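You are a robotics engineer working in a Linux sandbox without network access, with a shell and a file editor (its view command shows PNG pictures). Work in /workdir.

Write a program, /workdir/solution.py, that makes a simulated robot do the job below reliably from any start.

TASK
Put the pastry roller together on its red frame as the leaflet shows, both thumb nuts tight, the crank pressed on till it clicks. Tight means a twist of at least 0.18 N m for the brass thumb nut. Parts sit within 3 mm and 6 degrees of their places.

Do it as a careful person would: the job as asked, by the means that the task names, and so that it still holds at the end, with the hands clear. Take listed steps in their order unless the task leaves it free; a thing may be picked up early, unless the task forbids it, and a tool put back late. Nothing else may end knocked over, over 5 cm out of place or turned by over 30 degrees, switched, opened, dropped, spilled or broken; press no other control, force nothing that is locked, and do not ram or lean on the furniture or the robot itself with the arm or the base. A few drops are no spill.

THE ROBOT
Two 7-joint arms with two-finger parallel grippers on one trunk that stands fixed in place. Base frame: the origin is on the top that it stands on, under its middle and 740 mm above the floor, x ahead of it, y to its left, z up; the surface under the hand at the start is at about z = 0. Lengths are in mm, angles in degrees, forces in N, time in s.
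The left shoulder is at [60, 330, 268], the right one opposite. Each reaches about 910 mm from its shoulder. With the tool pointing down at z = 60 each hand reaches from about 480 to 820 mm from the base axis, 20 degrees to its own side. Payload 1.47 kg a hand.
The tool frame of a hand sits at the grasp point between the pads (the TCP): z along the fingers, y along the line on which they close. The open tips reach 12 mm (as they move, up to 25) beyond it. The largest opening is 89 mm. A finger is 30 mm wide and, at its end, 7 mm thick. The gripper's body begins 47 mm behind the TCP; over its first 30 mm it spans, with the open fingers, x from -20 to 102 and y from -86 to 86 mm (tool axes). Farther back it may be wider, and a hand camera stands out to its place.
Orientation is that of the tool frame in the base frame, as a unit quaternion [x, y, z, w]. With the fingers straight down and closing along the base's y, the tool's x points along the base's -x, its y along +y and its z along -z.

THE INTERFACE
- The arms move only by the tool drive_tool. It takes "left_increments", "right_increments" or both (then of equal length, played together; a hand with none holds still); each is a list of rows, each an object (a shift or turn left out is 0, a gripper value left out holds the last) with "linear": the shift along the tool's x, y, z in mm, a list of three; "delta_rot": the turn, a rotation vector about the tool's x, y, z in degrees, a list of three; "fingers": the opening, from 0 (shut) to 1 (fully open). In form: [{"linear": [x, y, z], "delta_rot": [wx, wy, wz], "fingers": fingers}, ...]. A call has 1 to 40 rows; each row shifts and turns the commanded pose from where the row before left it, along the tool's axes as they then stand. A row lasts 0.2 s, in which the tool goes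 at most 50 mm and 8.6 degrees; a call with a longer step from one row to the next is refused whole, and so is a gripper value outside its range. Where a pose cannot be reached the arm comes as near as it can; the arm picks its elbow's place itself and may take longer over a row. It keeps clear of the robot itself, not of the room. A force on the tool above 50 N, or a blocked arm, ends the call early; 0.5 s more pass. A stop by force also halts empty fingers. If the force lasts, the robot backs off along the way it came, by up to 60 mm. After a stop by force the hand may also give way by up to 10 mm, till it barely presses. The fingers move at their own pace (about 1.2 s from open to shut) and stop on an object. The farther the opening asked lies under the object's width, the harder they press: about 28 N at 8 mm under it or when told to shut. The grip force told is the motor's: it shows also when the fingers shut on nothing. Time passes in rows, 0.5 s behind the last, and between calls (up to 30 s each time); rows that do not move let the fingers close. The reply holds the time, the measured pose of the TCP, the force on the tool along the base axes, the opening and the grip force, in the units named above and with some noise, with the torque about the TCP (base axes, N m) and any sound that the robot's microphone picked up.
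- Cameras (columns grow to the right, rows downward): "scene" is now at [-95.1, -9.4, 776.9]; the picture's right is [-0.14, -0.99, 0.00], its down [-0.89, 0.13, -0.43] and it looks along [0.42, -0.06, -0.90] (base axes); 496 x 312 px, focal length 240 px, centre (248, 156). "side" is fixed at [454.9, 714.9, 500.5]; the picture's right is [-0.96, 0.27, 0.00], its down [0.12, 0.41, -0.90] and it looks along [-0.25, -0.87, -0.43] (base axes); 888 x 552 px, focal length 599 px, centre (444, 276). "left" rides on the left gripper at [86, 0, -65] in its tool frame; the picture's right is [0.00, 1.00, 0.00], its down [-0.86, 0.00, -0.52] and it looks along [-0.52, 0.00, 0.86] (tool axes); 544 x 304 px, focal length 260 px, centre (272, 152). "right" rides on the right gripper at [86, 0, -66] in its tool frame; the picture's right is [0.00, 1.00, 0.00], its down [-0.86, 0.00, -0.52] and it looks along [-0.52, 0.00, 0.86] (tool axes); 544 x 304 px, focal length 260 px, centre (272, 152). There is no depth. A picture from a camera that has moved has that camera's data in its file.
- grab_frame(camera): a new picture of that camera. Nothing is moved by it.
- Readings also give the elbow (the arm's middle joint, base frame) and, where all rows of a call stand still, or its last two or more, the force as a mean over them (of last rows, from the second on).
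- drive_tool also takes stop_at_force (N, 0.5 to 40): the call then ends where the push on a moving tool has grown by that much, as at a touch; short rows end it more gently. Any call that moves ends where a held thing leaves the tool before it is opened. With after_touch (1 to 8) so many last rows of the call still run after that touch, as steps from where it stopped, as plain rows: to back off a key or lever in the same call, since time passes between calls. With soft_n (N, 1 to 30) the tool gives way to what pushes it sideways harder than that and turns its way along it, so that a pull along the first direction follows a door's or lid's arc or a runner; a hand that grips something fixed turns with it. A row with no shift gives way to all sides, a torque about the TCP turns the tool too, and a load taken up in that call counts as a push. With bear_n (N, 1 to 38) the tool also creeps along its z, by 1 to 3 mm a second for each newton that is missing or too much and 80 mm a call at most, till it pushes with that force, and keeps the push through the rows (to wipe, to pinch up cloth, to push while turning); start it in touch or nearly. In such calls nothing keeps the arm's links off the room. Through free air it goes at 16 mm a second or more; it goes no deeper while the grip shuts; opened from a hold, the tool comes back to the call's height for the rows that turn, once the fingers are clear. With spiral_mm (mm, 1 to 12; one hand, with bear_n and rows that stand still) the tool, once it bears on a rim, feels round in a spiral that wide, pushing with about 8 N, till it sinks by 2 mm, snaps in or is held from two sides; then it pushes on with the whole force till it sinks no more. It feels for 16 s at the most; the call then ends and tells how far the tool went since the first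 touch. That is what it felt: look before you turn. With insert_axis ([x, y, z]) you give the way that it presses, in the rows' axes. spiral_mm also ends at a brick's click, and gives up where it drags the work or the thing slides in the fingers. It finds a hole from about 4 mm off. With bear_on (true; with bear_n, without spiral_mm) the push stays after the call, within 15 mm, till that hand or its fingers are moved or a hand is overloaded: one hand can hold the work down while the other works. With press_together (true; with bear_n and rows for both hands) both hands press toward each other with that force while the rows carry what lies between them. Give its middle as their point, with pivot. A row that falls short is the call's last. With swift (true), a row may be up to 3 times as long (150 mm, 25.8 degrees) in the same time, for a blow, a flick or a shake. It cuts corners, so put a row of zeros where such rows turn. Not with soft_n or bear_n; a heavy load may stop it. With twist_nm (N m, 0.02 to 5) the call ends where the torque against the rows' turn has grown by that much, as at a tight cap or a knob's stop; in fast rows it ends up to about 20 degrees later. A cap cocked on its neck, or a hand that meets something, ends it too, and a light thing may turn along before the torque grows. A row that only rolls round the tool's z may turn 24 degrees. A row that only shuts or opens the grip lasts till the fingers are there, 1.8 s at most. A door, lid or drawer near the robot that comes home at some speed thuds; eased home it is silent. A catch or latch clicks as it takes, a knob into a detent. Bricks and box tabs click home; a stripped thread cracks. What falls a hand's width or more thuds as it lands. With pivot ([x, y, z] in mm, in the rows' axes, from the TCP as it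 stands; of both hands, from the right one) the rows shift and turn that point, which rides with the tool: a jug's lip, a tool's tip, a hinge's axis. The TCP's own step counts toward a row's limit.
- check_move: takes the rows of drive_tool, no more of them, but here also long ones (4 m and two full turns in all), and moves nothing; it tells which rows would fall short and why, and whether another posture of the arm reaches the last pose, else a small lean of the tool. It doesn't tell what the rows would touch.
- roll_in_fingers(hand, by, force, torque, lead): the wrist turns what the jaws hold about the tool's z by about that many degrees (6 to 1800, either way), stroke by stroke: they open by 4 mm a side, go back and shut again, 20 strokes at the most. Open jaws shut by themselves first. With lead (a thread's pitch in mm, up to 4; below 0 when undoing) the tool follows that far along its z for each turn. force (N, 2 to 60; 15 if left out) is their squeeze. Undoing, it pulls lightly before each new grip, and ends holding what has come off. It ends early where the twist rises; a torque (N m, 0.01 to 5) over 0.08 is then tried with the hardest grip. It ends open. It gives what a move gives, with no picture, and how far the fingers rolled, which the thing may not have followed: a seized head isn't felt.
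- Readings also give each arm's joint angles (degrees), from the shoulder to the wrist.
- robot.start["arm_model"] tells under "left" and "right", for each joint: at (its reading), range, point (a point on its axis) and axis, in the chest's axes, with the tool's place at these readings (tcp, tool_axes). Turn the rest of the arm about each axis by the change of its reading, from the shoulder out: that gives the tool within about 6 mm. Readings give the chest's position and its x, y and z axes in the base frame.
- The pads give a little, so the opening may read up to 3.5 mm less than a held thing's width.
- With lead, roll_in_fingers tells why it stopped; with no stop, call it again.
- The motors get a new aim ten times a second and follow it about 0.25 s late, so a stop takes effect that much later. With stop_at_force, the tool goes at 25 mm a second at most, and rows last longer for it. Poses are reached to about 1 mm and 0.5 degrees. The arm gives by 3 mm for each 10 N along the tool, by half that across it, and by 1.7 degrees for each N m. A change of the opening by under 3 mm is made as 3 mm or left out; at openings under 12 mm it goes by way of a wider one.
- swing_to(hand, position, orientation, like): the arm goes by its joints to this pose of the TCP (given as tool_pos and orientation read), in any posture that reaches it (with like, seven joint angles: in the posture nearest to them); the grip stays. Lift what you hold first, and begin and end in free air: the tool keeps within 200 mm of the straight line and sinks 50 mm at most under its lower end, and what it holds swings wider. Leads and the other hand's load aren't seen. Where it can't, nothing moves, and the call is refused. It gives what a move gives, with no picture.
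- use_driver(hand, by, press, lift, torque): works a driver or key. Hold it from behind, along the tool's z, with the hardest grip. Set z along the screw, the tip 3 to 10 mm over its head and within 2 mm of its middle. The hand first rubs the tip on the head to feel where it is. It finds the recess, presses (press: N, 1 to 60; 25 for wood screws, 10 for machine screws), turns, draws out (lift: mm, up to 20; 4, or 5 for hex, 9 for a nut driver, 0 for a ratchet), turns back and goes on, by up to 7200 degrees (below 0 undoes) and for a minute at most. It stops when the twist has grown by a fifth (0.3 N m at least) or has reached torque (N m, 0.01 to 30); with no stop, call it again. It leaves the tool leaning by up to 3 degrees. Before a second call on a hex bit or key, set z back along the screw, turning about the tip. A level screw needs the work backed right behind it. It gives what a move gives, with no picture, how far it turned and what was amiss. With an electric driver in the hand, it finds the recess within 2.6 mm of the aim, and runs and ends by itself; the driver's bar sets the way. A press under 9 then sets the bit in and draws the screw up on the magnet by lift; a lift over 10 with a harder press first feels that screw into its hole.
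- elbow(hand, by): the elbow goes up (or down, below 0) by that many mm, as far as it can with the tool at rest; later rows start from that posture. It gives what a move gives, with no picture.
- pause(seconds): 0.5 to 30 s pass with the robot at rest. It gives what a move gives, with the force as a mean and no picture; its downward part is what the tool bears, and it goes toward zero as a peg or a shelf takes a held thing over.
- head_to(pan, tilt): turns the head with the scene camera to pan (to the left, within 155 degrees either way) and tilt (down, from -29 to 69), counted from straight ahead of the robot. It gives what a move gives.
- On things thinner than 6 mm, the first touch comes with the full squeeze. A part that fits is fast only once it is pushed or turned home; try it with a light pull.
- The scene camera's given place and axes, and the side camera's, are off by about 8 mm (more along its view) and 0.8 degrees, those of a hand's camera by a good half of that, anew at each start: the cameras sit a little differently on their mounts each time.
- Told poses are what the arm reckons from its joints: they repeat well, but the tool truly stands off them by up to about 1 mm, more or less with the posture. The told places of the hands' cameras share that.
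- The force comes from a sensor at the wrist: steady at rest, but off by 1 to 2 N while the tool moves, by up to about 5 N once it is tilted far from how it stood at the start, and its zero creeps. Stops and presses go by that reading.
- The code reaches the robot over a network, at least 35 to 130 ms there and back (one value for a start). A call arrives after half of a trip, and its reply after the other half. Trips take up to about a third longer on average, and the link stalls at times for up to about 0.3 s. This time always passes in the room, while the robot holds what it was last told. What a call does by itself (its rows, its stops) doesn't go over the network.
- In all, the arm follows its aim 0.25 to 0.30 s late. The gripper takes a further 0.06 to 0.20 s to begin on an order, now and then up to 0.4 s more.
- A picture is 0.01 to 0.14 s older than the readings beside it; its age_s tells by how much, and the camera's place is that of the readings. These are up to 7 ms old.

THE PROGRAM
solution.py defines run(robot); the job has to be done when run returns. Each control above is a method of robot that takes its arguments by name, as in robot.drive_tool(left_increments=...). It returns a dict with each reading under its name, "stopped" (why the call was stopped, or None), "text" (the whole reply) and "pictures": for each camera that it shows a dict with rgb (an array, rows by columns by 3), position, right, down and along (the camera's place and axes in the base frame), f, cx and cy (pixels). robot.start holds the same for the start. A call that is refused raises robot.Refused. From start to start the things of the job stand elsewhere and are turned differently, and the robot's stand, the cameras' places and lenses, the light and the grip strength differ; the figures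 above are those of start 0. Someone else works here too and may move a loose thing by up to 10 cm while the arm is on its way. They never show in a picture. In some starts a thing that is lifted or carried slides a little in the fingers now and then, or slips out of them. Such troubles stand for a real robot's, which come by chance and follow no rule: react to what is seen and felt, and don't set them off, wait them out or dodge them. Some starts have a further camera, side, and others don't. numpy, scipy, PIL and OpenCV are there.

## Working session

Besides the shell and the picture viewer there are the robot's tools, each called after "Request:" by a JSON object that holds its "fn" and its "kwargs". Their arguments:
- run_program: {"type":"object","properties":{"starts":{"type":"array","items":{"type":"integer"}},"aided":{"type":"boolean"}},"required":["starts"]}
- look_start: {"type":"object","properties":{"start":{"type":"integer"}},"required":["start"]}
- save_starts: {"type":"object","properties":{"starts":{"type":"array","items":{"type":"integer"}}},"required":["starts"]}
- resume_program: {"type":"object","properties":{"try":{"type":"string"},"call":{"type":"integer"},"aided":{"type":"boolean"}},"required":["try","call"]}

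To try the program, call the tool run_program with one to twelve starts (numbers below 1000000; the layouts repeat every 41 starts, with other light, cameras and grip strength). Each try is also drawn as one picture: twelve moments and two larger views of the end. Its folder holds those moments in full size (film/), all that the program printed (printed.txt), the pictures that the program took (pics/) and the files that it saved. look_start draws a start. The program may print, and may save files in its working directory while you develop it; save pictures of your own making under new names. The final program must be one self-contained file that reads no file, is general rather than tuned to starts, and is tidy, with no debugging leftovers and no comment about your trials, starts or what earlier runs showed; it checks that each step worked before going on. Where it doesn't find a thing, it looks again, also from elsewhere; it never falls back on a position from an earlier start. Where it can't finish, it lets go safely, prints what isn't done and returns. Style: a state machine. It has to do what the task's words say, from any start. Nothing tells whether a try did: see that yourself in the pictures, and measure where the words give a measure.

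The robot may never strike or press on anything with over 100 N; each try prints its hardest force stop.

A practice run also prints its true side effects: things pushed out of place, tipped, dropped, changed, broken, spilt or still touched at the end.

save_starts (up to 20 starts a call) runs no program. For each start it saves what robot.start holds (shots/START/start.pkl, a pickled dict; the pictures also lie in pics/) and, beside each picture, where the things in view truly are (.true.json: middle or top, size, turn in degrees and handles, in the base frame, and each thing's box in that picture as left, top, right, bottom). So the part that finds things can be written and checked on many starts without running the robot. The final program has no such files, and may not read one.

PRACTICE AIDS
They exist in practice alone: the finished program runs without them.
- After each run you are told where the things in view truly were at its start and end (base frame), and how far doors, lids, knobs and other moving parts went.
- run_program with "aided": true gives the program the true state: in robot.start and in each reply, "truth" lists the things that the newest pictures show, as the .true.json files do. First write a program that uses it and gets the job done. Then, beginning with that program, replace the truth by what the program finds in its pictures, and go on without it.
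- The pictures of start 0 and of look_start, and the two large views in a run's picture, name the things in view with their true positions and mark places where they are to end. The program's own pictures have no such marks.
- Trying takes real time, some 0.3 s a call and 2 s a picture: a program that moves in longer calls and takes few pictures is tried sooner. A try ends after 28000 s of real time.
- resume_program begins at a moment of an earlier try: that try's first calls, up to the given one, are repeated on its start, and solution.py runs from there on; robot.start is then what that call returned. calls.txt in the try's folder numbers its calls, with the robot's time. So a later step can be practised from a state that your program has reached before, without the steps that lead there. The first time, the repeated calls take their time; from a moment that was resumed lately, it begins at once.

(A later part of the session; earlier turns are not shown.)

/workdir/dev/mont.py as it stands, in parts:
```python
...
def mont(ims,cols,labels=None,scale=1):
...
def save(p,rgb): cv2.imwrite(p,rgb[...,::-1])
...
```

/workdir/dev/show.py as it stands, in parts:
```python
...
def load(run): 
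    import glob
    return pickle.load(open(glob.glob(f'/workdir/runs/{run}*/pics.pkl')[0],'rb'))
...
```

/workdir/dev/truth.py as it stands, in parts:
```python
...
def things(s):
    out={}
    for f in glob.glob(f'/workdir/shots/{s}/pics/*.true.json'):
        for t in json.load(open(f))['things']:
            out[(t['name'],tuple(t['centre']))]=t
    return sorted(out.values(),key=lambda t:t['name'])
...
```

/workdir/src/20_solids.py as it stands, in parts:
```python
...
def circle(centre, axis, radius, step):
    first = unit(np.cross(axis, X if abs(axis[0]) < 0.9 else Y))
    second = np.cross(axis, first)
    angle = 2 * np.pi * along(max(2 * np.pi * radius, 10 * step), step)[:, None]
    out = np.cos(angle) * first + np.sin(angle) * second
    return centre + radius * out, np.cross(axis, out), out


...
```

```bash
cd /workdir && cat src/40_vision.py src/45_find.py
```

```text
# ---------------------------------------------------------------- pictures

CAMERA_IN_TOOL = pose((86, 0, -65), np.array([[0, 1, 0], [-0.8566, 0, -0.516], [-0.516, 0, 0.8566]]).T)
MOUNT_SLACK = np.array([3.0, 3.0, 6.0, 0.6, 0.6, 0.6])


class Camera:
    """What is learnt about a hand camera: how it truly sits, and how the wooden top looks in it."""

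    def __init__(self):
        self.error = np.zeros(6)
        self.calibrated = False
        self.wood = None


def grown(mask, pixels):
    size = 2 * abs(pixels) + 1
    change = cv2.dilate if pixels > 0 else cv2.erode
    return change(mask.astype(np.uint8), cv2.getStructuringElement(cv2.MORPH_ELLIPSE, (size, size))) > 0


def sample(image, pixels):
    pixels = pixels.astype(np.float32)
    return cv2.remap(image, pixels[..., 0], pixels[..., 1], cv2.INTER_LINEAR, borderMode=cv2.BORDER_REPLICATE)


class View:
    """One picture of a hand camera."""

    def __init__(self, picture, camera, tool, opening):
        left, _, right = np.linalg.svd(np.array([picture[axis] for axis in ("right", "down", "along")]).T)
        self.told = pose(picture["position"], left @ right)
        self.focal, self.centre = picture["f"], np.array([picture["cx"], picture["cy"]]) - 0.5
        self.rgb = np.asarray(picture["rgb"])
        self.size = self.rgb.shape[:2]
        self.camera, self.tool, self.opening = camera, tool, opening

    @property
    def eye(self):
        return self.told @ nudge(self.camera.error)

    def project(self, points):
        local = carry(inverse(self.eye), points)
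        return local[..., :2] / np.maximum(local[..., 2:], 12.0) * self.focal + self.centre

    def ground(self, pixels, height):
        """Where the rays of pixels meet a level plane."""
        eye = self.eye
        rays = (np.asarray(pixels, float) - self.centre) / self.focal @ eye[:3, :2].T + eye[:3, 2]
        return eye[:3, 3] + rays * (height - eye[2, 3]) / np.minimum(rays[..., 2:], -0.05)

    def within(self, pixels, rim=2):
        return np.all((pixels >= rim) & (pixels <= np.array(self.size[::-1]) - 1 - rim), -1)

    def paint(self, shape, place):
        """The mask of the pixels that a shape covers."""
        mask = np.zeros(self.size, np.uint8)
        corners = np.round(np.clip(self.project(carry(place, shape.hull)), -9000, 9000) * 8).astype(np.int32)
        for outline in np.split(corners, shape.splits):
            cv2.fillConvexPoly(mask, cv2.convexHull(outline), 1, shift=3)
        return mask > 0

    def roots(self):
        return np.sqrt(self.rgb.astype(np.float32) + 6)

    def tones(self):
        """Lightness, warmth and greenness of every pixel, counted from those of the wood."""
        red, green, blue = np.log(cv2.GaussianBlur(self.rgb.astype(np.float32), (0, 0), 0.7) + 8).transpose(2, 0, 1)
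        tones = np.stack([(red + green) / 2, red - blue, green - (red + blue) / 2], 2)
        some = tones[::4, ::4]
        if self.camera.wood is None:
            ahead = self.ground(np.mgrid[:self.size[0]:4, :self.size[1]:4][::-1].transpose(1, 2, 0), 0)[..., 0]
            self.camera.wood = np.median(some[(ahead > 100) & (ahead < 430) & (some[..., 1] > 0.15)], 0)
        wooden = np.all(np.abs(some - self.camera.wood) < (0.8, 0.17, 0.06), 2)
        return tones - (np.median(some[wooden], 0) if wooden.mean() > 0.04 else self.camera.wood).astype(np.float32)

    def colours(self):
        """Masks of the pixels of each colour."""
        light, warm, green = self.tones.transpose(2, 0, 1)
        red, blue = (green < -0.22) & (warm > -0.25), warm < -0.92
        dark = (light < -0.3) & (warm < -0.2) & (light + 2 * warm < -1.05) & ~blue & ~red
        pale = (warm < -0.27) & (light > -0.75) & ~blue & ~red
        gold = (green > 0.11) & (warm > -0.3) | (light > 0.36) & (green > 0.0) & (warm < -0.12)
        wood = ~(red | blue | dark | pale | gold) & (warm < 0.45)
        return {"red": red, "blue": blue, "dark": dark, "pale": pale, "gold": gold, "wood": wood}

    def fingers(self, margin):
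        """The mask of the hand's own fingers, with a margin in pixels."""
        return grown(self.paint(Shape(finger_solids(self.opening)), self.tool), margin)

    def seek_edges(self, pixels, normals, reach):
        """How far along its normal the nearest strong edge lies from each pixel, and its contrast."""
        steps = np.arange(-reach - 1, reach + 1.01, 0.5)
        line, aside = pixels[:, None] + steps[:, None] * normals[:, None], normals[:, None, ::-1] * (-1, 1)
        profile = sum(sample(self.roots, line + side * aside) for side in (-1, 0, 1)) / 3
        change, steps = profile[:, 2:] - profile[:, :-2], steps[1:-1]
        grey = change.mean(2, keepdims=True)
        contrast = np.sqrt(grey[..., 0] ** 2 + 4 * np.mean((change - grey) ** 2, 2)).astype(float)
        peaks = (contrast[:, 1:-1] >= contrast[:, 2:]) & (contrast[:, 1:-1] > contrast[:, :-2])
        merit = peaks * contrast[:, 1:-1] * np.exp(-0.5 * (steps[1:-1] / (0.6 * reach)) ** 2)
        rows, best = np.arange(len(pixels)), merit.argmax(1) + 1
        before, peak, after = (contrast[rows, best + k] for k in (-1, 0, 1))
        fine = np.clip(0.25 * (before - after) / np.minimum(before - 2 * peak + after, -1e-6), -0.5, 0.5)
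        return steps[best] + fine, np.where(merit.max(1) > 0, peak, 0.0)


# ---------------------------------------------------------------- fitting shapes to pictures

class Edges:
    """The edges of a shape that show in a view, and the edges of the picture that lie next to them."""

    def __init__(self, shape, place, view, blocked, others, reach):
        eye = view.eye
        distance = norm(carry(place, shape.middle) - eye[:3, 3])
        step = 2.0 ** np.clip(round(math.log2(3.0 * distance / view.focal)), 0, 2)
        points, tangents, out, shows = shape.edges(carry(inverse(place), eye[:3, 3]), step)
        points, tangents, self.outline = carry(place, points), tangents @ place[:3, :3].T, norm(out) > 0
        pixels = view.project(points)
        self.expected = np.sum(shows & self.outline)
        shows &= view.within(pixels, 3) & (carry(inverse(eye), points)[:, 2] > 30)
        shows[shows] = ~blocked[tuple(np.round(pixels[shows]).astype(int).T[::-1])]
        for other, at in others:
            shows[shows] = ~other.hides(carry(inverse(at), points[shows]), carry(inverse(at), eye[:3, 3]))
        self.points, self.pixels, self.outline = points[shows], pixels[shows], self.outline[shows]
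        self.normals = unit(view.project(self.points + 0.1 * tangents[shows]) - self.pixels)[:, ::-1] * (-1, 1)
        self.local = carry(inverse(eye), self.points)
        rate = view.focal / self.local[:, 2:]
        depthward = -np.sum(self.normals * self.local[:, :2], 1, keepdims=True) / self.local[:, 2:]
        self.slope = rate * np.hstack([self.normals, depthward])
        self.offsets, self.contrast = (view.seek_edges(self.pixels, self.normals, reach) if shows.any()
                                       else np.zeros((2, 0)))
        self.view = view

    def by_pose(self, pivot):
        """How the edges move in the picture as the shape is nudged about a pivot."""
        slope = self.slope @ (inverse(pivot) @ self.view.eye)[:3, :3].T
        return np.hstack([slope, np.radians(np.cross(carry(inverse(pivot), self.points), slope))])

    def by_mount(self):
        return -np.hstack([self.slope, np.radians(np.cross(self.local, self.slope))])


class Fit:
    """Moves a shape till its edges lie on those of the pictures.

    The slack tells how far it may be shifted along and turned about the pivot's axes.  The
    others are shapes that may hide it.  The given cameras' mounts are fitted too.
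    """

    def __init__(self, shape, guess, views, slack, pivot=None, others=(), reaches=(4, 2.5, 1.5, 1.5), cameras=(),
                 margin=2):
        pivot = shift(*carry(guess, shape.middle)) if pivot is None else pivot
        slack = np.concatenate([np.maximum(slack, 1e-4)] + [MOUNT_SLACK] * len(cameras))
        state = np.concatenate([np.zeros(6)] + [camera.error for camera in cameras])
        masks = [view.fingers(margin if view.camera.calibrated else 14) for view in views]
        self.place = guess
        for reach in reaches:
            self.edges = [Edges(shape, self.place, view, mask, others, reach) for view, mask in zip(views, masks)]
            slopes = np.vstack([np.hstack([edges.by_pose(pivot @ shift(*state[:3]))]
                                          + [edges.by_mount() * (edges.view.camera is camera) for camera in cameras])
                                for edges in self.edges])
            offsets, contrast, outline = (np.concatenate([getattr(edges, name) for edges in self.edges])
                                          for name in ("offsets", "contrast", "outline"))
            trust = np.clip((contrast - 0.15) / 0.6, 0, 1) * np.where(outline, 1.0, 0.5) / 0.8 ** 2
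            change = np.zeros(len(state))
            for _ in range(8):
                weighted = slopes.T * (trust / (1 + ((offsets - slopes @ change) / (0.3 * reach)) ** 2))
                change = np.linalg.solve(weighted @ slopes + np.diag(slack ** -2.0),
                                         weighted @ offsets - state / slack ** 2)
            state += change
            self.place = pivot @ nudge(state[:6]) @ inverse(pivot) @ guess
            for k, camera in enumerate(cameras):
                camera.error = state[6 * k + 6:6 * k + 12].copy()
        met = np.clip((contrast - 0.15) / 0.3, 0, 1) * np.exp(-((offsets - slopes @ change) / 0.9) ** 4)
        self.moved = state[:6]
        self.seen = outline.sum() / max(sum(edges.expected for edges in self.edges), 1)
        self.support = met[outline].sum() / (outline.sum() + 2)
        self.detail = met[~outline].sum() / ((~outline).sum() + 2)


# ---------------------------------------------------------------- finding things

ON_TOP = np.array([8.0, 8.0, 0.7, 0.0, 0.0, 12.0])


class Blob:
    """Pixels of one colour that hang together."""

    def __init__(self, view, pixels, height):
        self.view, self.pixels = view, pixels
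        points = view.ground(pixels, height)
        self.spot = points.mean(0)
        spread, axes = np.linalg.eigh(np.cov(points[:, :2].T))
        self.length, self.yaw = math.sqrt(12 * spread[1]), math.degrees(math.atan2(axes[1, 1], axes[0, 1]))

    def overlap(self, mark, place, clear):
        """Slides a mark over the blob; gives how alike they are and the mark's new place."""
        view, height = self.view, carry(place, mark.middle)[2]
        for again in (True, False):
            painted = view.paint(mark, place)
            showing = painted & clear
            moments = cv2.moments(showing.view(np.uint8))
            if moments["m00"] < 0.55 * np.count_nonzero(painted) + 1:
                return 0.0, place
            if again:
                centres = [self.pixels.mean(0), np.array([moments["m10"], moments["m01"]]) / moments["m00"]]
                place = shift(*np.subtract(*view.ground(centres, height))) @ place
        common = np.count_nonzero(showing[self.pixels[:, 1], self.pixels[:, 0]])
        return common / (moments["m00"] + len(self.pixels) - common), place


def blobs(view, kind, clear, level):
    """The blobs of a kind's colour that are about as large as its mark."""
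    mask = view.colours[kind.colour]
    mask = grown(grown(mask, 1), -1) & clear
    count, labels, stats, _ = cv2.connectedComponentsWithStats(mask.view(np.uint8))
    height, found = level + carry(kind.rests[0], kind.mark.middle)[2], []
    for k in np.flatnonzero(stats[1:, cv2.CC_STAT_AREA] >= 10) + 1:
        piece = (labels == k).view(np.uint8)
        cv2.drawContours(piece, cv2.findContours(piece, cv2.RETR_EXTERNAL, cv2.CHAIN_APPROX_SIMPLE)[0], -1, 1, -1)
        found.append(Blob(view, cv2.findNonZero(piece)[:, 0], height))
    if kind is DRIVE_ROLLER:
        ends = [blob for blob in found if blob.length < 60]
        return [Blob(view, np.vstack([one.pixels, two.pixels]), height) for one, two in itertools.combinations(ends, 2)
                if 130 < norm(one.spot - two.spot) < 172]
    size = np.ptp(kind.mark.hull, axis=0).max()
    return [blob for blob in found if 0.55 * size < blob.length < 1.6 * size]


def guesses(view, kind, rests, level=0.0, wanted=None):
    """Places where a thing of a kind may lie, judging by the blobs of one view."""
    clear, found = ~view.fingers(3 if view.camera.calibrated else 14), []
    for blob, rest in itertools.product(blobs(view, kind, clear, level), rests):
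        if wanted is not None and not wanted(blob.spot):
            continue

        def tried(yaw):
            place = flat(0, 0, level, yaw) @ rest
            place[:2, 3] += (blob.spot - carry(place, kind.mark.middle))[:2]
            return blob.overlap(kind.mark, place, clear) + (yaw,)

        extent = np.ptp(carry(rest, kind.mark.hull), axis=0)
        first = blob.yaw - 90 * (extent[1] > extent[0])
        best = max(map(tried, first + np.array([0, 25, -25, 55, -55, 90])), key=lambda trial: trial[0])
        if best[0] < 0.3:
            continue
        for step in (12, 5, 2):
            best = max([best, tried(best[2] - step), tried(best[2] + step)], key=lambda trial: trial[0])
        both_ways = len(kind.twins) == 1 or not np.allclose(np.abs(rest[2, 2]), 1)
        found += [trial[:2] for trial in [best] + [tried(best[2] + 180)] * both_ways if trial[0] > 0.38]
    return found


class Sighting:
    """A thing fitted to views from a guess, and how well they bear it out."""

    def __init__(self, kind, guess, views, slack=ON_TOP, others=(), **options):
        self.kind = kind
        self.fit = Fit(kind.shape, guess, views, slack, others=others, **options)
        self.place = self.fit.place
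        self.spot = carry(self.place, kind.shape.middle)
        inside, beside = np.zeros(2), np.zeros(2)
        for view in views:
            clear = ~view.fingers(3)
            for other, at in others:
                if norm(carry(at, other.middle) - view.eye[:3, 3]) < norm(self.spot - view.eye[:3, 3]):
                    clear &= ~view.paint(other, at)
            whole, colour = view.paint(kind.shape, self.place), view.colours[kind.colour]
            core, rim = grown(view.paint(kind.mark, self.place), -1), grown(whole, 5) & ~grown(whole, 2)
            inside += np.count_nonzero(core & clear & colour), np.count_nonzero(core & clear)
            beside += np.count_nonzero(rim & clear & view.colours["wood"]), np.count_nonzero(rim & clear)
        self.filled, self.apart = inside[0] / (inside[1] + 3), (beside[0] + 3) / (beside[1] + 3)
        edges = (1 - kind.inner) * self.fit.support + kind.inner * self.fit.detail
        self.merit = edges * min(1.0, self.filled / 0.55) * min(1.0, self.apart / 0.75)


def showing(views, shape, place):
    """The views that hold most of a shape."""
    return [view for view in views if view.within(view.project(carry(place, shape.corners))).mean() > 0.5]


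def search(kind, views, rests, level=0.0, wanted=None, others=()):
    """Sightings of a kind of thing at different spots, the best first."""
    first = [Sighting(kind, guess, [view], others=others, reaches=(5, 3, 1.5))
             for view in views for _, guess in guesses(view, kind, rests, level, wanted)]
    kept = []
    for sighting in sorted(first, key=lambda found: -found.merit):
        if sighting.merit > 0.25 and sum(norm(sighting.spot - other.spot) < 30 for other in kept) < 3:
            kept.append(sighting)
    found = []
    for sighting in kept:
        fitting = [view for view in showing(views, kind.shape, sighting.place) if view.camera.calibrated]
        found.append(Sighting(kind, sighting.place, fitting, others=others) if fitting else sighting)
    found.sort(key=lambda sighting: -sighting.merit)
    return [one for k, one in enumerate(found) if all(norm(one.spot - two.spot) > 22 for two in found[:k])]


def calibrate(rough, views):
    """Fits the frame and the cameras' mounts together; gives the frame's sighting."""
    cameras = [camera for camera in {view.camera for view in views} if sum(view.camera is camera for view in views) > 1]
    slack = (30, 30, 0, 0, 0, 8)
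    body = Fit(FRAME_BODY, rough, views, slack, reaches=(12, 9, 6, 4, 2.5), cameras=cameras).place
    both_ways = [body @ shift(*FRAME_BODY.middle) @ spin(Z * yaw) @ shift(*-FRAME_BODY.middle) for yaw in (0, 180)]
    pins = [Fit(FRAME_PINS, place, views, (1, 1, 1, 0, 0, 0.3), reaches=(3, 2, 1.5)) for place in both_ways]
    place = both_ways[np.argmax([fit.support for fit in pins])]
    for camera in cameras:
        camera.calibrated = True
    return Sighting(FRAME, place, views, slack, reaches=(4, 2.5, 1.5, 1.5, 1.5), cameras=cameras, margin=4)
```

```bash
cd /workdir && cat src/50_arm.py dev/build.py dev/logwrap.py dev/exp.py dev/e_survey.py dev/lab.py dev/t_find.py dev/v.py
```

```text
# ---------------------------------------------------------------- the arms

FINGERS_DOWN = spin(Y * 180)
FULL_OPENING = 88.8
UPPER_ARM, FOREARM, WRIST = np.array([[52.5, 0, 293], [-77.5, 0, 342.5], [-76, 0, 246.8]])


def turns(axis, angles):
    """Rotation matrices about one axis, for one angle or many."""
    angles = np.radians(angles)[..., None, None]
    cross = np.cross(np.eye(3), axis)
    return np.eye(3) + np.sin(angles) * cross + (1 - np.cos(angles)) * (cross @ cross)


class Kinematics:
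    """The postures of one arm, with its elbow up."""

    def __init__(self, model, chest):
        self.shoulder = np.array(model["point"][0]) + chest
        self.signs = np.where(np.arange(7) % 2, 1.0, np.sign(model["axis"][0][2]))
        self.limits = np.array(model["range"])

    def tool(self, joints):
        matrices = [turns(axis, angle) for axis, angle in zip((Z, Y, Z, Y, Z, Y, Z), joints * self.signs)]
        upper = matrices[0] @ matrices[1] @ matrices[2]
        lower = upper @ matrices[3]
        wrist = lower @ matrices[4] @ matrices[5]
        return pose(self.shoulder + upper @ UPPER_ARM + lower @ FOREARM + wrist @ WRIST,
                    wrist @ matrices[6] @ turns(Z, 180.0))

    def postures(self, tool):
        """Joint angles that reach a pose, for a fan of angles of the last joint."""
        last = np.arange(-172.0, 173.0, 2.0)
        wrist = tool[:3, :3] @ turns(Z, -last - 180)
        reach = tool[:3, 3] - wrist @ WRIST - self.shoulder
        cosine = (norm(reach) ** 2 - UPPER_ARM @ UPPER_ARM - FOREARM @ FOREARM) / (2 * norm(UPPER_ARM) * norm(FOREARM))
        bend = np.degrees(np.arccos(np.clip(cosine, -1, 1)) + math.atan2(UPPER_ARM[0], UPPER_ARM[2])
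                          - math.atan2(FOREARM[0], FOREARM[2]))
        local, reach, hinge = unit(UPPER_ARM @ turns(Y, bend) + FOREARM), unit(reach), wrist[:, :, 1]
        first = unit(reach - hinge * np.sum(reach * hinge, 1)[:, None])
        share = local[:, 2:] / np.sum(reach * first, 1)[:, None]
        valid = (np.abs(cosine) < 1) & (np.abs(share[:, 0]) < 1)
        found = []
        for side in (-1, 1):
            forward = first * share + side * np.cross(hinge, first) * np.sqrt(np.maximum(1 - share ** 2, 0))
            across = unit(reach - forward * local[:, 2:]) * np.sign(local[:, :1])
            lower = np.stack([across, np.cross(forward, across), forward], 2)
            upper, rest = lower @ turns(Y, -bend), lower.transpose(0, 2, 1) @ wrist
            lean = np.where(upper[:, 2, 0] > 0, -1.0, 1.0)
            angles = np.degrees([np.arctan2(lean * upper[:, 1, 2], lean * upper[:, 0, 2]),
                                 lean * np.arccos(np.clip(upper[:, 2, 2], -1, 1)),
                                 np.arctan2(lean * upper[:, 2, 1], -lean * upper[:, 2, 0]), np.radians(bend),
                                 np.arctan2(-rest[:, 0, 1], rest[:, 1, 1]),
                                 np.arctan2(-rest[:, 2, 0], rest[:, 2, 2]), np.radians(last)])
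            found.append((angles.T * self.signs)[valid])
        return np.concatenate(found)

    def best(self, tool):
        """The most natural posture for a pose and its strain; (None, inf) where there is none."""
        joints = self.postures(tool)
        room = np.minimum(joints - self.limits[:, 0], self.limits[:, 1] - joints)
        swivel = np.abs(joints[:, 2] * np.sin(np.radians(joints[:, 1])))
        fit = (room.min(1) > 3) & (swivel < 20) & (np.abs(joints[:, 4]) < 110) & (joints[:, 5] > 8)
        fit &= (joints[:, 3] > 36) & (np.abs(joints[:, 0]) < 160)
        if not fit.any():
            return None, math.inf
        strain = np.sum(np.maximum(1 - room / (30, 30, 30, 25, 30, 30, 50), 0) ** 2, 1) * 4
        strain += (swivel / 12) ** 2 + (joints[:, 2] / 120) ** 2 + (joints[:, 4] / 90) ** 2
        strain += np.maximum(1 - (joints[:, 3] - 23) / 40, 0) ** 2 * 6 + np.maximum(1 - joints[:, 5] / 30, 0) ** 2 * 3
        pick = np.argmin(np.where(fit, strain, math.inf))
        return joints[pick], strain[pick]


class Trouble(Exception):
    """A step did not go as planned."""


class Arm:
    """One arm with its gripper and camera."""

    def __init__(self, robot, hand):
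        self.robot, self.hand = robot, hand
        self.kinematics = Kinematics(robot.start["arm_model"][hand], np.array(robot.start["chest position"]))
        self.camera = Camera()
        self.take(robot.start)
        self.aim = self.tool

    def take(self, reply):
        """Notes the readings of a reply."""
        def reading(name):
            return np.array(reply[f"{self.hand}_{name}"], float)

        self.tool = pose(reading("tool_pos"), Rotation.from_quat(reading("orientation")).as_matrix())
        self.force, self.torque, self.joints = reading("contact_force"), reading("ft_torque"), reading("joint angles")
        self.opening, self.squeeze = float(reading("grip_width")), float(reading("grip_force"))
        self.stopped, self.text = reply["stopped"], reply["text"]
        self.short = f"{self.hand} hand out of reach" in self.text

    def call(self, control, **arguments):
        """Runs a control that decides by itself where the tool ends."""
        self.take(getattr(self.robot, control)(hand=self.hand, **arguments))
        self.aim = self.tool

    def rows(self, way, stride, swing=8.4):
        """The rows that lead from the commanded pose through the poses of a way."""
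        rows, at = [], self.aim
        for goal in way:
            step, turn = goal[:3, 3] - at[:3, 3], turn_of(inverse(at) @ goal)
            count = max(1, math.ceil(norm(step) / stride), math.ceil(norm(turn) / swing))
            for k in range(count):
                axes = (at @ spin(turn * k / count))[:3, :3]
                rows.append({"linear": (step @ axes / count).tolist(), "delta_rot": (turn / count).tolist()})
            at = goal
        return rows

    def drive(self, *way, stride=45.0, opening=None, rest=0, **options):
        """Moves through the poses of a way; True if it got to the end."""
        rows = self.rows(way, stride) + [{} for _ in range(rest)]
        if opening is not None:
            rows[0]["fingers"] = min(opening / FULL_OPENING, 1.0)
        for first in range(0, len(rows), 40):
            self.take(self.robot.drive_tool(**{f"{self.hand}_increments": rows[first:first + 40]}, **options))
            if self.stopped or self.short:
                self.aim = self.tool
                return False
        self.aim = way[-1] if way else self.aim
        return True

    def go(self, *way, **options):
        """Moves through free air."""
        if not self.drive(*way, **options):
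            raise Trouble(f"the {self.hand} arm: {self.stopped or 'a pose is out of reach'}")
        if norm(self.tool[:3, 3] - self.aim[:3, 3]) > 2.5:
            self.aim = self.tool

    def reaches(self, *way):
        """Asks the robot whether it can follow a way."""
        rows = self.rows(way, 400.0, 90.0)
        return "fall short" not in self.robot.check_move(**{f"{self.hand}_increments": rows[:40]})["text"]

    def grip(self, opening):
        self.drive(opening=opening, rest=1)

    def arc(self, goal, floor):
        """A way to a pose that turns the joints evenly and stays above a height."""
        joints, _ = self.kinematics.best(goal)
        if joints is None:
            raise Trouble(f"the {self.hand} arm has no posture for a pose")
        first, last = self.kinematics.tool(self.joints), self.kinematics.tool(joints)
        count = 1 + int(max(norm(goal[:3, 3] - first[:3, 3]) / 42, norm(turn_of(inverse(first) @ goal)) / 8,
                            abs(joints[6] - self.joints[6]) / 8))
        way = []
        for share in np.arange(1, count) / count:
            between = self.kinematics.tool(self.joints + share * (joints - self.joints))
            between[:3, 3] += (1 - share) * (self.aim - first)[:3, 3] + share * (goal - last)[:3, 3]
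            between[2, 3] = max((1 - share) * self.aim[2, 3] + share * goal[2, 3], floor)
            way.append(between)
        return way + [goal]

    def look(self):
        return View(self.robot.grab_frame(camera=self.hand)["pictures"][self.hand], self.camera, self.tool, self.opening)

import glob,sys
def source(upto='99'):
    return ''.join(open(f).read() for f in sorted(glob.glob('/workdir/src/*.py')) if f.split('/')[-1][:2]<=upto)
if __name__=='__main__':
    s=source(sys.argv[1] if len(sys.argv)>1 else '99')
    for f in sys.argv[2:]: s+='\n'+open(f).read()
    open('/workdir/solution.py','w').write(s.rstrip()+'\n')
    compile(s,'solution.py','exec')
import sys as _sys, pickle as _pickle, time as _time, traceback as _tb
_shots=[]; _calls=[]; _t0=_time.time()
class _Spy:
    def __init__(s,robot): s._r=robot; s.start=robot.start; s.Refused=robot.Refused; s.n=0; s.last=dict(robot.start)
    def __getattr__(s,name):
        f=getattr(s._r,name)
        def g(**kw):
            t=_time.time(); rep=f(**kw); s.n+=1
            rd={k:v for k,v in rep.items() if k!='pictures'}
            if 'clock' in rep: s.last=rd
            _calls.append((s.n,name,kw,rd,_time.time()-t))
            if name=='grab_frame': _shots.append((s.n,kw['camera'],rep['pictures'][kw['camera']],{k:v for k,v in s.last.items() if k!='pictures'}))
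            if name=='check_move':
                if 'every row' not in rep['text']: print(f'  [{s.n}] check:',rep['text'][:260])
            elif name!='grab_frame':
                for l in rep['text'].split('\n'):
                    if not l.startswith(('clock','left_','right_','chest','head','left joints allow','right joints allow','stops so far','truth')): print(f'  [{s.n}] TEXT',l[:260])
            return rep
        return g
def _wrap(main):
    def run(robot):
        global SPY
        out=_sys.stdout; _sys.stdout=open('out.txt','w',buffering=1); SPY=_Spy(robot)
        np.set_printoptions(precision=2,suppress=True,linewidth=200)
        try: main(SPY)
        except Exception: _tb.print_exc(file=_sys.stdout); out.write(_tb.format_exc()[-600:])
        finally:
            print('real',round(_time.time()-_t0),'cpu',round(_time.process_time()))
            _sys.stdout.close(); _sys.stdout=out
            _pickle.dump(_shots,open('pics.pkl','wb')); _pickle.dump(_calls,open('log.pkl','wb'))
            print(''.join(open('out.txt').readlines()[-2:])[-300:])
    return run
F0=flat(289.3,-59.7,0,0)
def say(arm,tag,ref=F0):
    T=inverse(ref)@arm.tool
    print(f'[{SPY.n}] {tag}: t={SPY.last["clock"]} p',T[:3,3],'yaw %.1f'%wrap(yaw_of(T@FINGERS_DOWN)),'F',arm.force,'M',arm.torque,'w',arm.opening,arm.squeeze,arm.stopped)
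def held(x,z_tip,yaw,w,y=0,tilt=0):
    return shift(x,y,z_tip)@spin(Z*yaw)@spin(Y*tilt)@FINGERS_DOWN@shift(z=-tip_reach(w))
def up(T,z):
    T=T.copy(); T[2,3]=z; return T
def travel(arm,T,z=235,**k):
    if arm.aim[2,3]<z-1: arm.go(up(arm.aim,z))
    arm.go(*arm.arc(up(T,z),z),**k)
def settle(arm,T):
    arm.go(T,rest=2)
def pick(arm,T,opening,close=0,pre=45):
    travel(arm,T,opening=opening)
    arm.go(shift(z=pre)@T,rest=1); arm.look()
    arm.go(shift(z=8)@T); arm.drive(T,stride=3,rest=1,stop_at_force=8); say(arm,'down'); arm.look()
    arm.grip(close); arm.drive(rest=2); say(arm,'gripped'); arm.look()
    arm.go(shift(z=30)@arm.aim,stride=15)
    arm.go(up(arm.aim,235),rest=2); say(arm,'lifted'); arm.look()
def choose(arms,src,dst,grasps,flips=(0,180)):
    best=None
    for arm in arms:
        for G in grasps:
            for f in flips:
                S=src@spin(Z*f)
                c=arm.kinematics.best(S@G)[1]+arm.kinematics.best(dst@G)[1]
                if arm.hand=='left' and S[1,3]<-100 or arm.hand=='right' and S[1,3]>100: c+=5
                if best is None or c<best[0]: best=(c,arm,S,G)
    print('choose',best[0],best[1].hand,yaw_of(best[2]@best[3]@FINGERS_DOWN),yaw_of(dst@best[3]@FINGERS_DOWN))
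    return best[1:]
def park(arm):
    s=1 if arm.hand=='left' else -1
    travel(arm,flat(300,s*720,320,180+s*58)@FINGERS_DOWN,z=300)
def move(arms,src,dst,grasps,opening,entry,drop=0,flips=(0,180),release=None,fine=30):
    arm,S,G=choose(arms,src,dst,grasps,flips)
    for o in arms:
        if o is not arm and abs(o.tool[1,3])<600: park(o)
    pick(arm,S@G,opening)
    w=arm.opening
    travel(arm,dst@G)
    arm.go(shift(z=entry+6)@dst@G,rest=2); say(arm,'hover'); arm.look()
    low=max(entry-fine,drop)
    ok=arm.drive(shift(z=low)@dst@G,stride=2,stop_at_force=7,rest=2); say(arm,'in')
    if ok and low>drop: ok=arm.drive(shift(z=drop)@dst@G,stride=5,stop_at_force=7,rest=2); say(arm,'seat')
    arm.look()
    arm.grip(release or w+12); arm.drive(rest=1); say(arm,'open'); arm.look()
    arm.go(shift(z=40)@arm.aim,stride=15); arm.go(up(arm.aim,235),rest=1); arm.look()
    arm.call('elbow',by=200)
    return arm
def relay(arm,src,dst,G,opening):
    T=src@G; back=T@shift(z=-60)
    travel(arm,back,opening=opening); arm.go(back,rest=1); arm.look()
    arm.go(T@shift(z=-8)); arm.drive(T,stride=3,rest=1,stop_at_force=8); say(arm,'down'); arm.look()
    arm.grip(0); arm.drive(rest=2); say(arm,'gripped'); arm.look()
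    arm.go(shift(z=40)@T,stride=15)
    travel(arm,dst@G); arm.look()
    arm.go(shift(z=8)@dst@G); arm.drive(shift(z=-2)@dst@G,stride=2,stop_at_force=4,rest=2); say(arm,'set')
    arm.grip(opening); arm.look(); arm.go(arm.aim@shift(z=-50)); arm.look()
def viewpoint(target, yaw, tilt, distance):
    turn = spin(Z * yaw) @ spin(Y * tilt) @ FINGERS_DOWN
    return shift(*target) @ turn @ shift(*(distance * np.array([0.34, 0, -0.94]) - CAMERA_IN_TOOL[:3, 3]))
def main(robot):
    A=L,R=Arm(robot,'left'),Arm(robot,'right')
    def park(arm):
        s=1 if arm.hand=='left' else -1
        arm.go(*arm.arc(flat(300,s*700,320,180+s*58)@FINGERS_DOWN,300))
    views=[]
    def see(arm,T,floor=260):
        arm.go(*arm.arc(T,floor),opening=0,rest=1); views.append(arm.look()); views[-1].tones
    see(L,viewpoint((320,260,0),90,20,370))
    for y in (-240,-420,-600): see(R,viewpoint((320,y,0),90,20,370))
    for y in (90,-80): see(L,viewpoint((320,y,0),90,20,370))
    S=search(FRAME,views,FRAME.rests); F=S[0]
    print([(x.spot,x.merit) for x in S])
    for arm in A:
        c=[]
        for yaw in (90,180,-90,0):
            for tilt in (0,-15,-30):
                T=viewpoint((*F.spot[:2],40),yaw,tilt,285-2*tilt)
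                st=arm.kinematics.best(T)[1]
                if st<3: c.append((arm.kinematics.best(T)[0][6],yaw,tilt,st,T)); break
        c=sorted(sorted(c,key=lambda r:r[3]+0.01*abs(r[2]))[:3],key=lambda r:r[0])
        if c and abs(c[0][0]-arm.joints[6])>abs(c[-1][0]-arm.joints[6]): c=c[::-1]
        for r in c:
            print(arm.hand,r[:4]); see(arm,r[4],230)
        park(arm)
    s=calibrate(F.place,showing(views,FRAME.shape,F.place))
    print(s.place[:3,3],yaw_of(s.place),s.merit,L.camera.error,R.camera.error)
run=_wrap(main)
import sys,time; sys.path.insert(0,'/workdir/dev')
from show import *
import build
exec(compile(build.source('89'),'SRC','exec'))
np.set_printoptions(precision=2,suppress=True,linewidth=170)
def views_of(run,cams=None):
    cams=cams or {'left':Camera(),'right':Camera()}; out=[]
    for n,h,p,rd in load(run):
        tool=pose(rd[h+'_tool_pos'],Rotation.from_quat(rd[h+'_orientation']).as_matrix())
        v=View(p,cams[h],tool,rd[h+'_grip_width']); v.n=n; v.hand=h; out.append(v)
    return out,cams
def classmap(v):
    im=np.zeros(v.size+(3,),np.uint8)+np.uint8((255,0,255))
    for k,c in dict(wood=(150,110,70),red=(255,0,0),blue=(0,0,255),dark=(0,0,0),pale=(230,230,230),gold=(255,255,0)).items(): im[v.colours[k]]=c
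    f=v.fingers(1)&~v.fingers(-1); im[f]=(0,255,0)
    return im
def overlay(fit,size=420,pad=14):
    ims=[]
    for e in fit.edges:
        if len(e.pixels)<5: continue
        lo=np.maximum(e.pixels.min(0)-pad,0).astype(int); hi=(e.pixels.max(0)+pad).astype(int); sc=size/max(hi-lo)
        im=cv2.resize(e.view.rgb[lo[1]:hi[1],lo[0]:hi[0]],None,fx=sc,fy=sc,interpolation=cv2.INTER_CUBIC)
        for p,o,d,c in zip(e.pixels,e.outline,e.offsets,e.contrast):
            good=abs(d)<0.9 and c>0.3
            cv2.circle(im,tuple(np.round(((p-lo+.5)*sc-.5)*16).astype(int)),18,((0,255,0) if o else (0,255,255)) if good else (255,0,255),-1,cv2.LINE_AA,4)
        ims.append(im)
    return ims
exec(open('/workdir/dev/lab.py').read())
import re
NAMES={'bearing block':BLOCK,'roller spacer':SPACER,'wooden drive roller':DRIVE_ROLLER,'white top roller':TOP_ROLLER,'roller bridge':BRIDGE,'brass thumb nut':NUT,'feed chute':CHUTE,'roller crank':CRANK}
def prep(run):
    V,c=views_of(run); [v.tones for v in V]
    F=search(FRAME,V[:6],FRAME.rests)[0]
    s=calibrate(F.place,showing(V,FRAME.shape,F.place))
    return V,c,s
if __name__=='__main__':
  for s in (5,7,10,13,18,30,2,22,27,3):
    V,c,F=prep(f'016_start{s}/' [:-1] if s>9 else f'016_start{s}/../016_start{s}')
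    T=[t for t in things(s) if t['name'] in NAMES]; t0=time.time(); line=''
    for name,k in NAMES.items():
        S=search(k,V,k.rests[:1],others=[(FRAME.shape,F.place)])
        tr=[np.array(t['centre']) for t in T if t['name']==name]
        good=[min(S,key=lambda x:norm(x.spot-p)) if S else None for p in tr]
        line+=f' {name.split()[-1][:3]}:'+','.join(f'{g.merit:.2f}/{norm((g.spot-p)[:2]):.0f}' if g and norm(g.spot-p)<15 else 'MISS' for g,p in zip(good,tr))
        bad=[x for x in S if all(norm(x.spot-p)>15 for p in tr) and x.merit>0.3]
        if bad: line+=f'[!{bad[0].merit:.2f}@{bad[0].spot[0]:.0f},{bad[0].spot[1]:.0f}]'
    print(s,F.place[:2,3],'%.0fs'%(time.time()-t0),line)
import sys; sys.path.insert(0,'/workdir/dev')
from show import *
run=sys.argv[1]; P=load(run)
sel=range(len(P)) if len(sys.argv)<3 or sys.argv[2]=='all' else [k for k in range(len(P)) if P[k][0] in eval(sys.argv[2])]
cols=int(sys.argv[3]) if len(sys.argv)>3 else 3
sc=float(sys.argv[4]) if len(sys.argv)>4 else 1.0
save('/workdir/pics/a.png',mont([P[k][2]['rgb'] for k in sel],cols,[f'{P[k][0]} {P[k][1]}' for k in sel],sc))
```

```bash
cd /workdir && cat dev/show.py dev/truth.py dev/mont.py; ls runs; ls shots/0 shots/0/pics; cat start0/pics/000_scene.json | head -40; python3 - <<'E'
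import json
print(json.dumps(json.load(open('/workdir/shots/0/pics/000_scene.true.json')))[:4000])
E
```

```text
import sys,pickle; sys.path.insert(0,'/workdir/dev')
from mont import *
def load(run): 
    import glob
    return pickle.load(open(glob.glob(f'/workdir/runs/{run}*/pics.pkl')[0],'rb'))
def crop(im,x0,y0,w,h,s,g=1.0):
    c=im[y0:y0+h,x0:x0+w]
    c=(255*(c/255.)**g).astype(np.uint8)
    return cv2.resize(c,None,fx=s,fy=s,interpolation=cv2.INTER_CUBIC)
import json,glob,pickle,os
def things(s):
    out={}
    for f in glob.glob(f'/workdir/shots/{s}/pics/*.true.json'):
        for t in json.load(open(f))['things']:
            out[(t['name'],tuple(t['centre']))]=t
    return sorted(out.values(),key=lambda t:t['name'])
def start(s): return pickle.load(open(f'/workdir/shots/{s}/start.pkl','rb'))
if __name__=='__main__':
    for s in range(40):
        d=start(s)
        print(s,'side' in d['pictures'],d['left_tool_pos'],d['right_tool_pos'],d.get('head pan, tilt'), d['pictures']['left']['f'],d['pictures']['scene']['f'])
        print('   ',' '.join(f"{t['name'].split()[-1][:4]}({t['centre'][0]:.0f},{t['centre'][1]:.0f},{t['centre'][2]:.0f}|{t['yaw']:.0f},{t['tilt']})" for t in things(s)))
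import sys; sys.path.insert(0,'/workdir/dev')
from truth import *
import numpy as np, cv2
def mont(ims,cols,labels=None,scale=1):
    h=max(i.shape[0] for i in ims); w=max(i.shape[1] for i in ims)
    rows=(len(ims)+cols-1)//cols
    M=np.zeros((rows*h,cols*w,3),np.uint8)
    for k,i in enumerate(ims):
        i=i.copy()
        if labels: cv2.putText(i,str(labels[k]),(4,16),0,0.55,(255,255,0),2)
        M[k//cols*h:k//cols*h+i.shape[0],k%cols*w:k%cols*w+i.shape[1]]=i
    if scale!=1: M=cv2.resize(M,None,fx=scale,fy=scale,interpolation=cv2.INTER_CUBIC)
    return M
def save(p,rgb): cv2.imwrite(p,rgb[...,::-1])
if __name__=='__main__':
    for s in range(40):
        p=start(s)['pictures']
        c=p['scene']; print(s,c['rgb'].shape,c['position'],c['along'],c['f'],p['left']['rgb'].shape,p['side']['position'],p['side']['rgb'].shape)
    save('/workdir/pics/m_scene.png',mont([start(s)['pictures']['scene']['rgb'] for s in range(12)],3,list(range(12))))
002_start1
004_start0
005_start0
006_start0
007_start0
008_start0
009_start1
009_start3
009_start4
010_start0
011_start0
012_start0
013_start0
014_start0
015_start0
016_start10
016_start13
016_start18
016_start2
016_start22
016_start27
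016_start3
016_start30
016_start5
016_start7
shots/0:
pics
start.pkl

shots/0/pics:
000_left.json
000_left.png
000_left.true.json
000_right.json
000_right.png
000_right.true.json
000_scene.json
000_scene.png
000_scene.true.json
000_side.json
000_side.png
000_side.true.json
{"position": [-95.1, -9.4, 776.9], "right": [-0.1436, -0.9896, 0.0], "down": [-0.8943, 0.1297, -0.4283], "along": [0.4239, -0.0615, -0.9036], "f": 239.7, "cx": 248.0, "cy": 156.0, "age_s": 0.049}{"time_s": 0.0, "things": [{"name": "bearing block", "centre": [266.0, 285.0, 15.0], "size": [15.0, 55.0, 30.0], "yaw": 63.0, "tilt": 0, "foot_top_z": [0.0, 30.0], "box": [147, 160, 160, 178]}, {"name": "bearing block", "centre": [434.0, 80.0, 15.0], "size": [15.0, 55.0, 30.0], "yaw": -17.0, "tilt": 0, "foot_top_z": [0.0, 30.0], "box": [203, 116, 218, 125]}, {"name": "roller spacer", "centre": [401.0, -126.0, 5.0], "size": [15.0, 55.0, 9.0], "yaw": 155.0, "tilt": 0, "foot_top_z": [0.0, 9.0], "box": [259, 119, 274, 126]}, {"name": "bearing block", "centre": [150.0, -175.0, 15.0], "size": [15.0, 55.0, 30.0], "yaw": 127.0, "tilt": 0, "foot_top_z": [0.0, 30.0], "box": [286, 175, 302, 191]}, {"name": "bearing block", "centre": [165.0, 166.0, 15.0], "size": [15.0, 55.0, 30.0], "yaw": 44.0, "tilt": 0, "foot_top_z": [0.0, 30.0], "box": [182, 184, 197, 201]}, {"name": "roller spacer", "centre": [146.0, -51.0, 5.0], "size": [15.0, 55.0, 9.0], "yaw": -49.0, "tilt": 0, "foot_top_z": [0.0, 9.0], "box": [250, 184, 264, 197]}, {"name": "wooden drive roller", "centre": [320.0, -207.0, 18.0], "size": [35.0, 35.0, 181.0], "yaw": -79.0, "tilt": 90, "foot_top_z": [0.0, 35.0], "box": [282, 117, 306, 159]}, {"name": "white top roller", "centre": [362.0, -294.0, 18.0], "size": [35.0, 35.0, 162.0], "yaw": -82.0, "tilt": 90, "foot_top_z":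 [0.0, 35.0], "box": [303, 106, 325, 143]}, {"name": "roller bridge", "centre": [314.0, 134.0, 12.0], "size": [155.0, 55.0, 24.0], "yaw": -176.0, "tilt": 0, "foot_top_z": [0.0, 24.0], "box": [187, 129, 209, 173]}, {"name": "feed chute", "centre": [161.0, -287.0, 9.0], "size": [112.0, 54.0, 18.0], "yaw": -87.0, "tilt": 0, "foot_top_z": [0.0, 18.0], "box": [307, 165, 346, 187]}, {"name": "brass thumb nut", "centre": [94.0, 30.0, 9.0], "size": [26.0, 26.0, 18.0], "yaw": -5.0, "tilt": 0, "foot_top_z": [0.0, 18.0], "box": [230, 204, 238, 213]}, {"name": "brass thumb nut", "centre": [394.0, 12.0, 9.0], "size": [26.0, 26.0, 18.0], "yaw": 163.0, "tilt": 0, "foot_top_z": [0.0, 18.0]}, {"name": "roller crank", "centre": [371.0, -379.0, 10.0], "size": [72.0, 20.0, 56.0], "yaw": 15.0, "tilt": 90, "foot_top_z": [0.0, 20.0], "box": [327, 111, 339, 131]}, {"name": "pastry roller leaflet", "centre": [568.0, -67.0, 133.0], "size": [420.0, 193.0, 265.0], "yaw": -90.0, "tilt": 0, "foot_top_z": [0.0, 265.0], "box": [174, 14, 306, 116]}, {"name": "pink tiffin tier", "centre": [275.0, -560.0, 15.0], "size": [149.0, 110.0, 30.0], "yaw": 0.0, "tilt": 0, "foot_top_z": [0.0, 30.0]}, {"name": "blue tiffin lid", "centre": [275.0, -688.0, 14.0], "size": [149.0, 110.0, 28.0], "yaw": 0.0, "tilt": 0, "foot_top_z": [0.0, 28.0]}]}
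```

View /workdir/start0/pics/000_side.png

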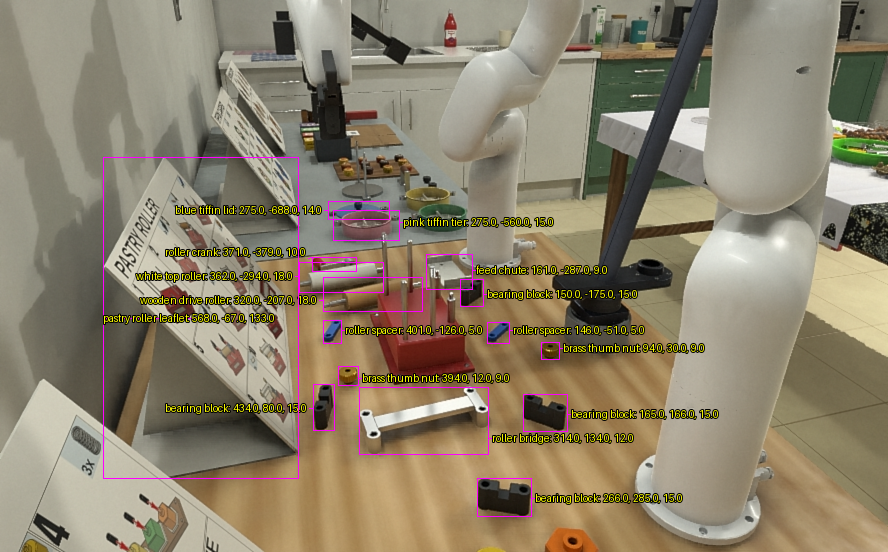

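View /workdir/start0/pics/000_scene.png

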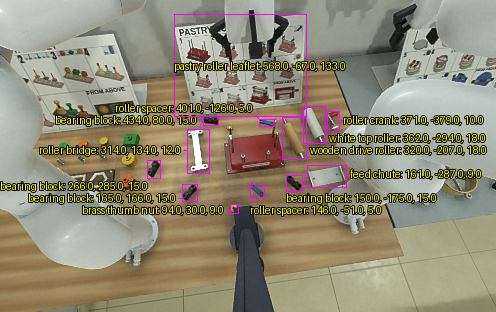

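```bash
cd /workdir && cat > dev/plotlay.py <<'E'
exec(open('/workdir/dev/lab.py').read())
ims=[]
COL={'bearing block':(0,0,0),'roller spacer':(0,0,255),'wooden drive roller':(170,110,40),'white top roller':(150,150,150),'roller bridge':(0,160,160),'brass thumb nut':(220,180,0),'feed chute':(0,160,0),'roller crank':(255,0,0)}
for s in range(int(sys.argv[1]),int(sys.argv[2])):
    sc=0.3; im=np.full((215,480,3),255,np.uint8)
    P=lambda x,y:(int((720-y)*sc),int((640-x)*sc))
    for t in things(s):
        c=t['centre']; a,b,h=t['size']
        if t['tilt']==90:
            a,b=(b,h) if 'crank' not in t['name'] else (a,h)
        yaw=np.radians(t['yaw']); R=np.array([[np.cos(yaw),-np.sin(yaw)],[np.sin(yaw),np.cos(yaw)]])
        pts=np.array([P(*(c[:2]+R@np.array(q)/2*(a,b))) for q in ((1,1),(1,-1),(-1,-1),(-1,1))])
        if t['name'] in COL: cv2.fillConvexPoly(im,pts,COL[t['name']])
        else: cv2.polylines(im,[pts],True,(255,0,255))
    for y in (330,-330): cv2.circle(im,P(60,y),int(63*sc),(100,100,100),1)
    cv2.circle(im,P(0,0),int(50*sc),(100,100,100),1)
    cv2.putText(im,str(s),(4,206),0,0.55,(255,0,0),2); cv2.rectangle(im,(0,0),(479,214),(0,0,0))
    ims.append(im)
save('/workdir/pics/a.png',mont(ims,4))
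E
python3 dev/plotlay.py 0 20; cp pics/a.png pics/b.png; python3 dev/plotlay.py 20 40
```

```text
(no output)
```

View /workdir/pics/b.png

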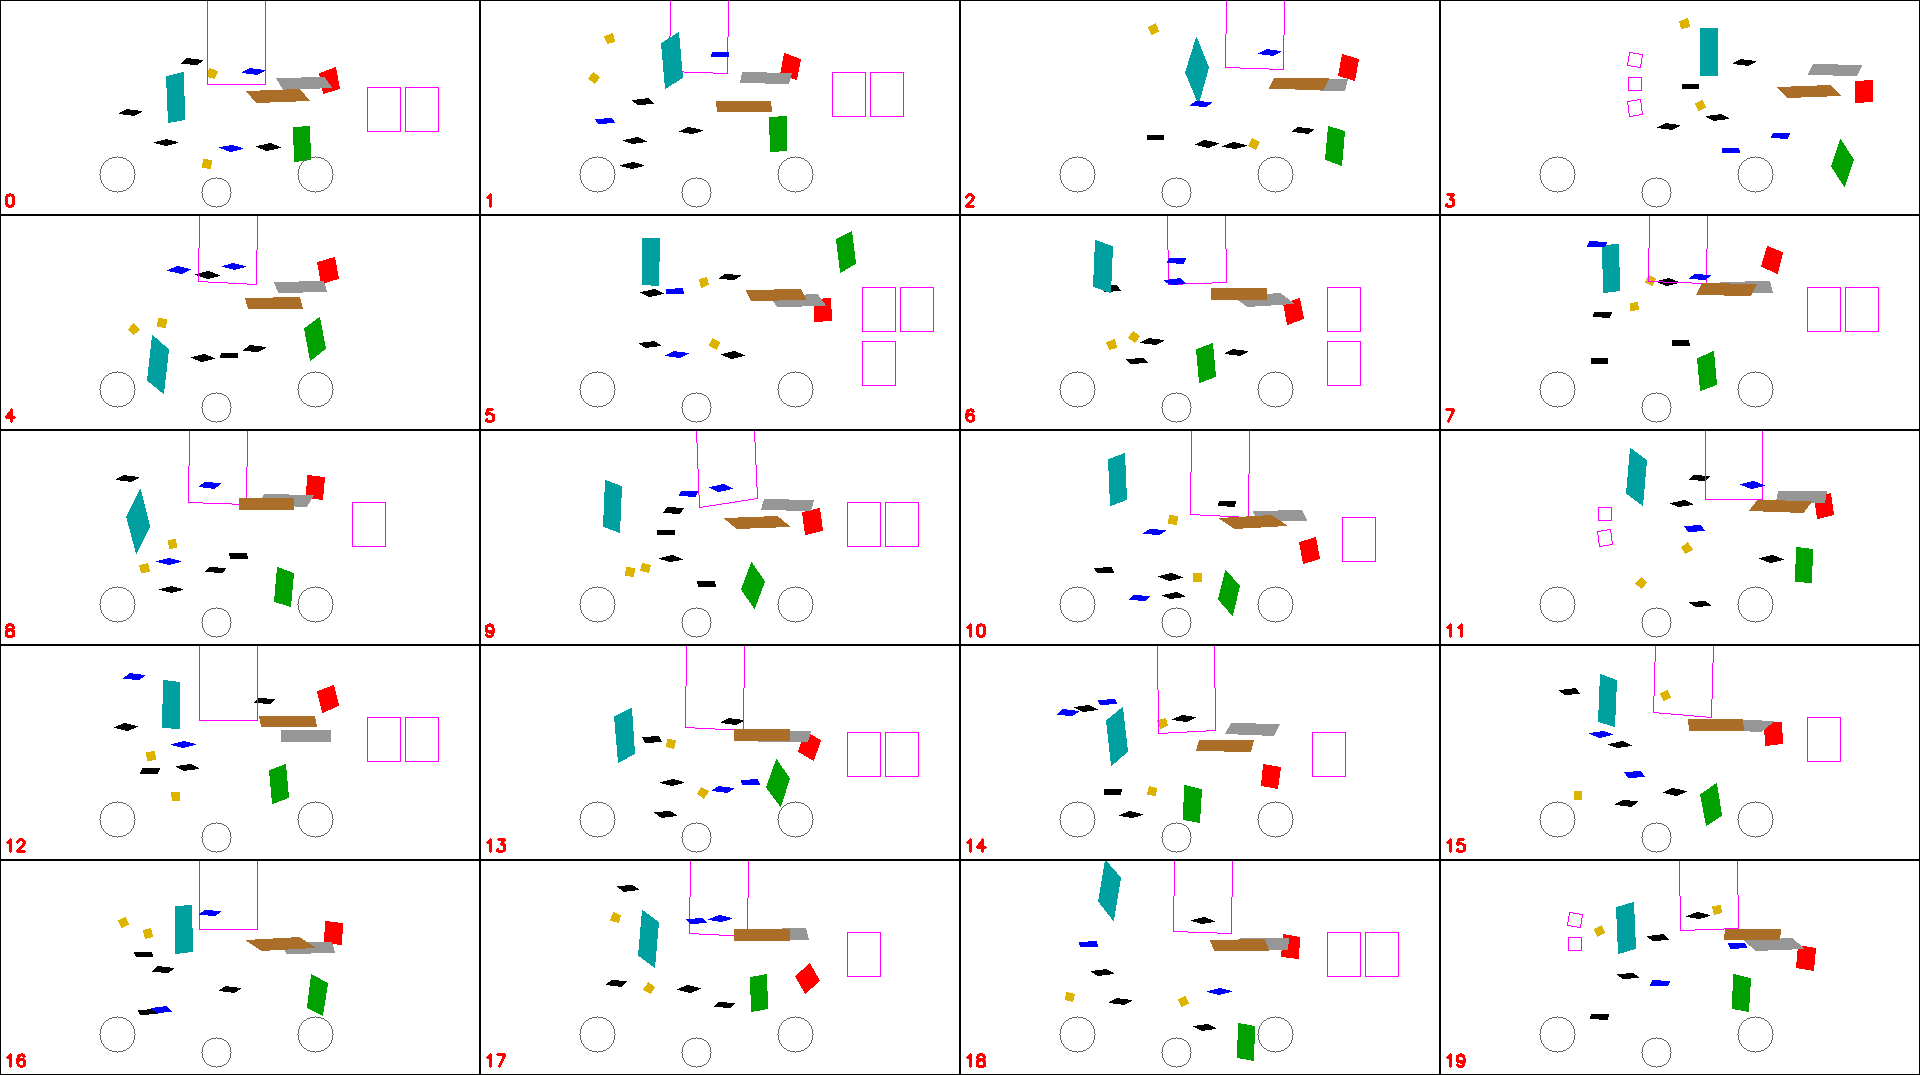

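```bash
cd /workdir && sed -i 's|R@np.array(q)/2\*(a,b)|R@(np.array(q)/2*(a,b))|' dev/plotlay.py && python3 dev/plotlay.py 0 20; cp pics/a.png pics/b.png; python3 dev/plotlay.py 20 40
```

```text
(no output)
```

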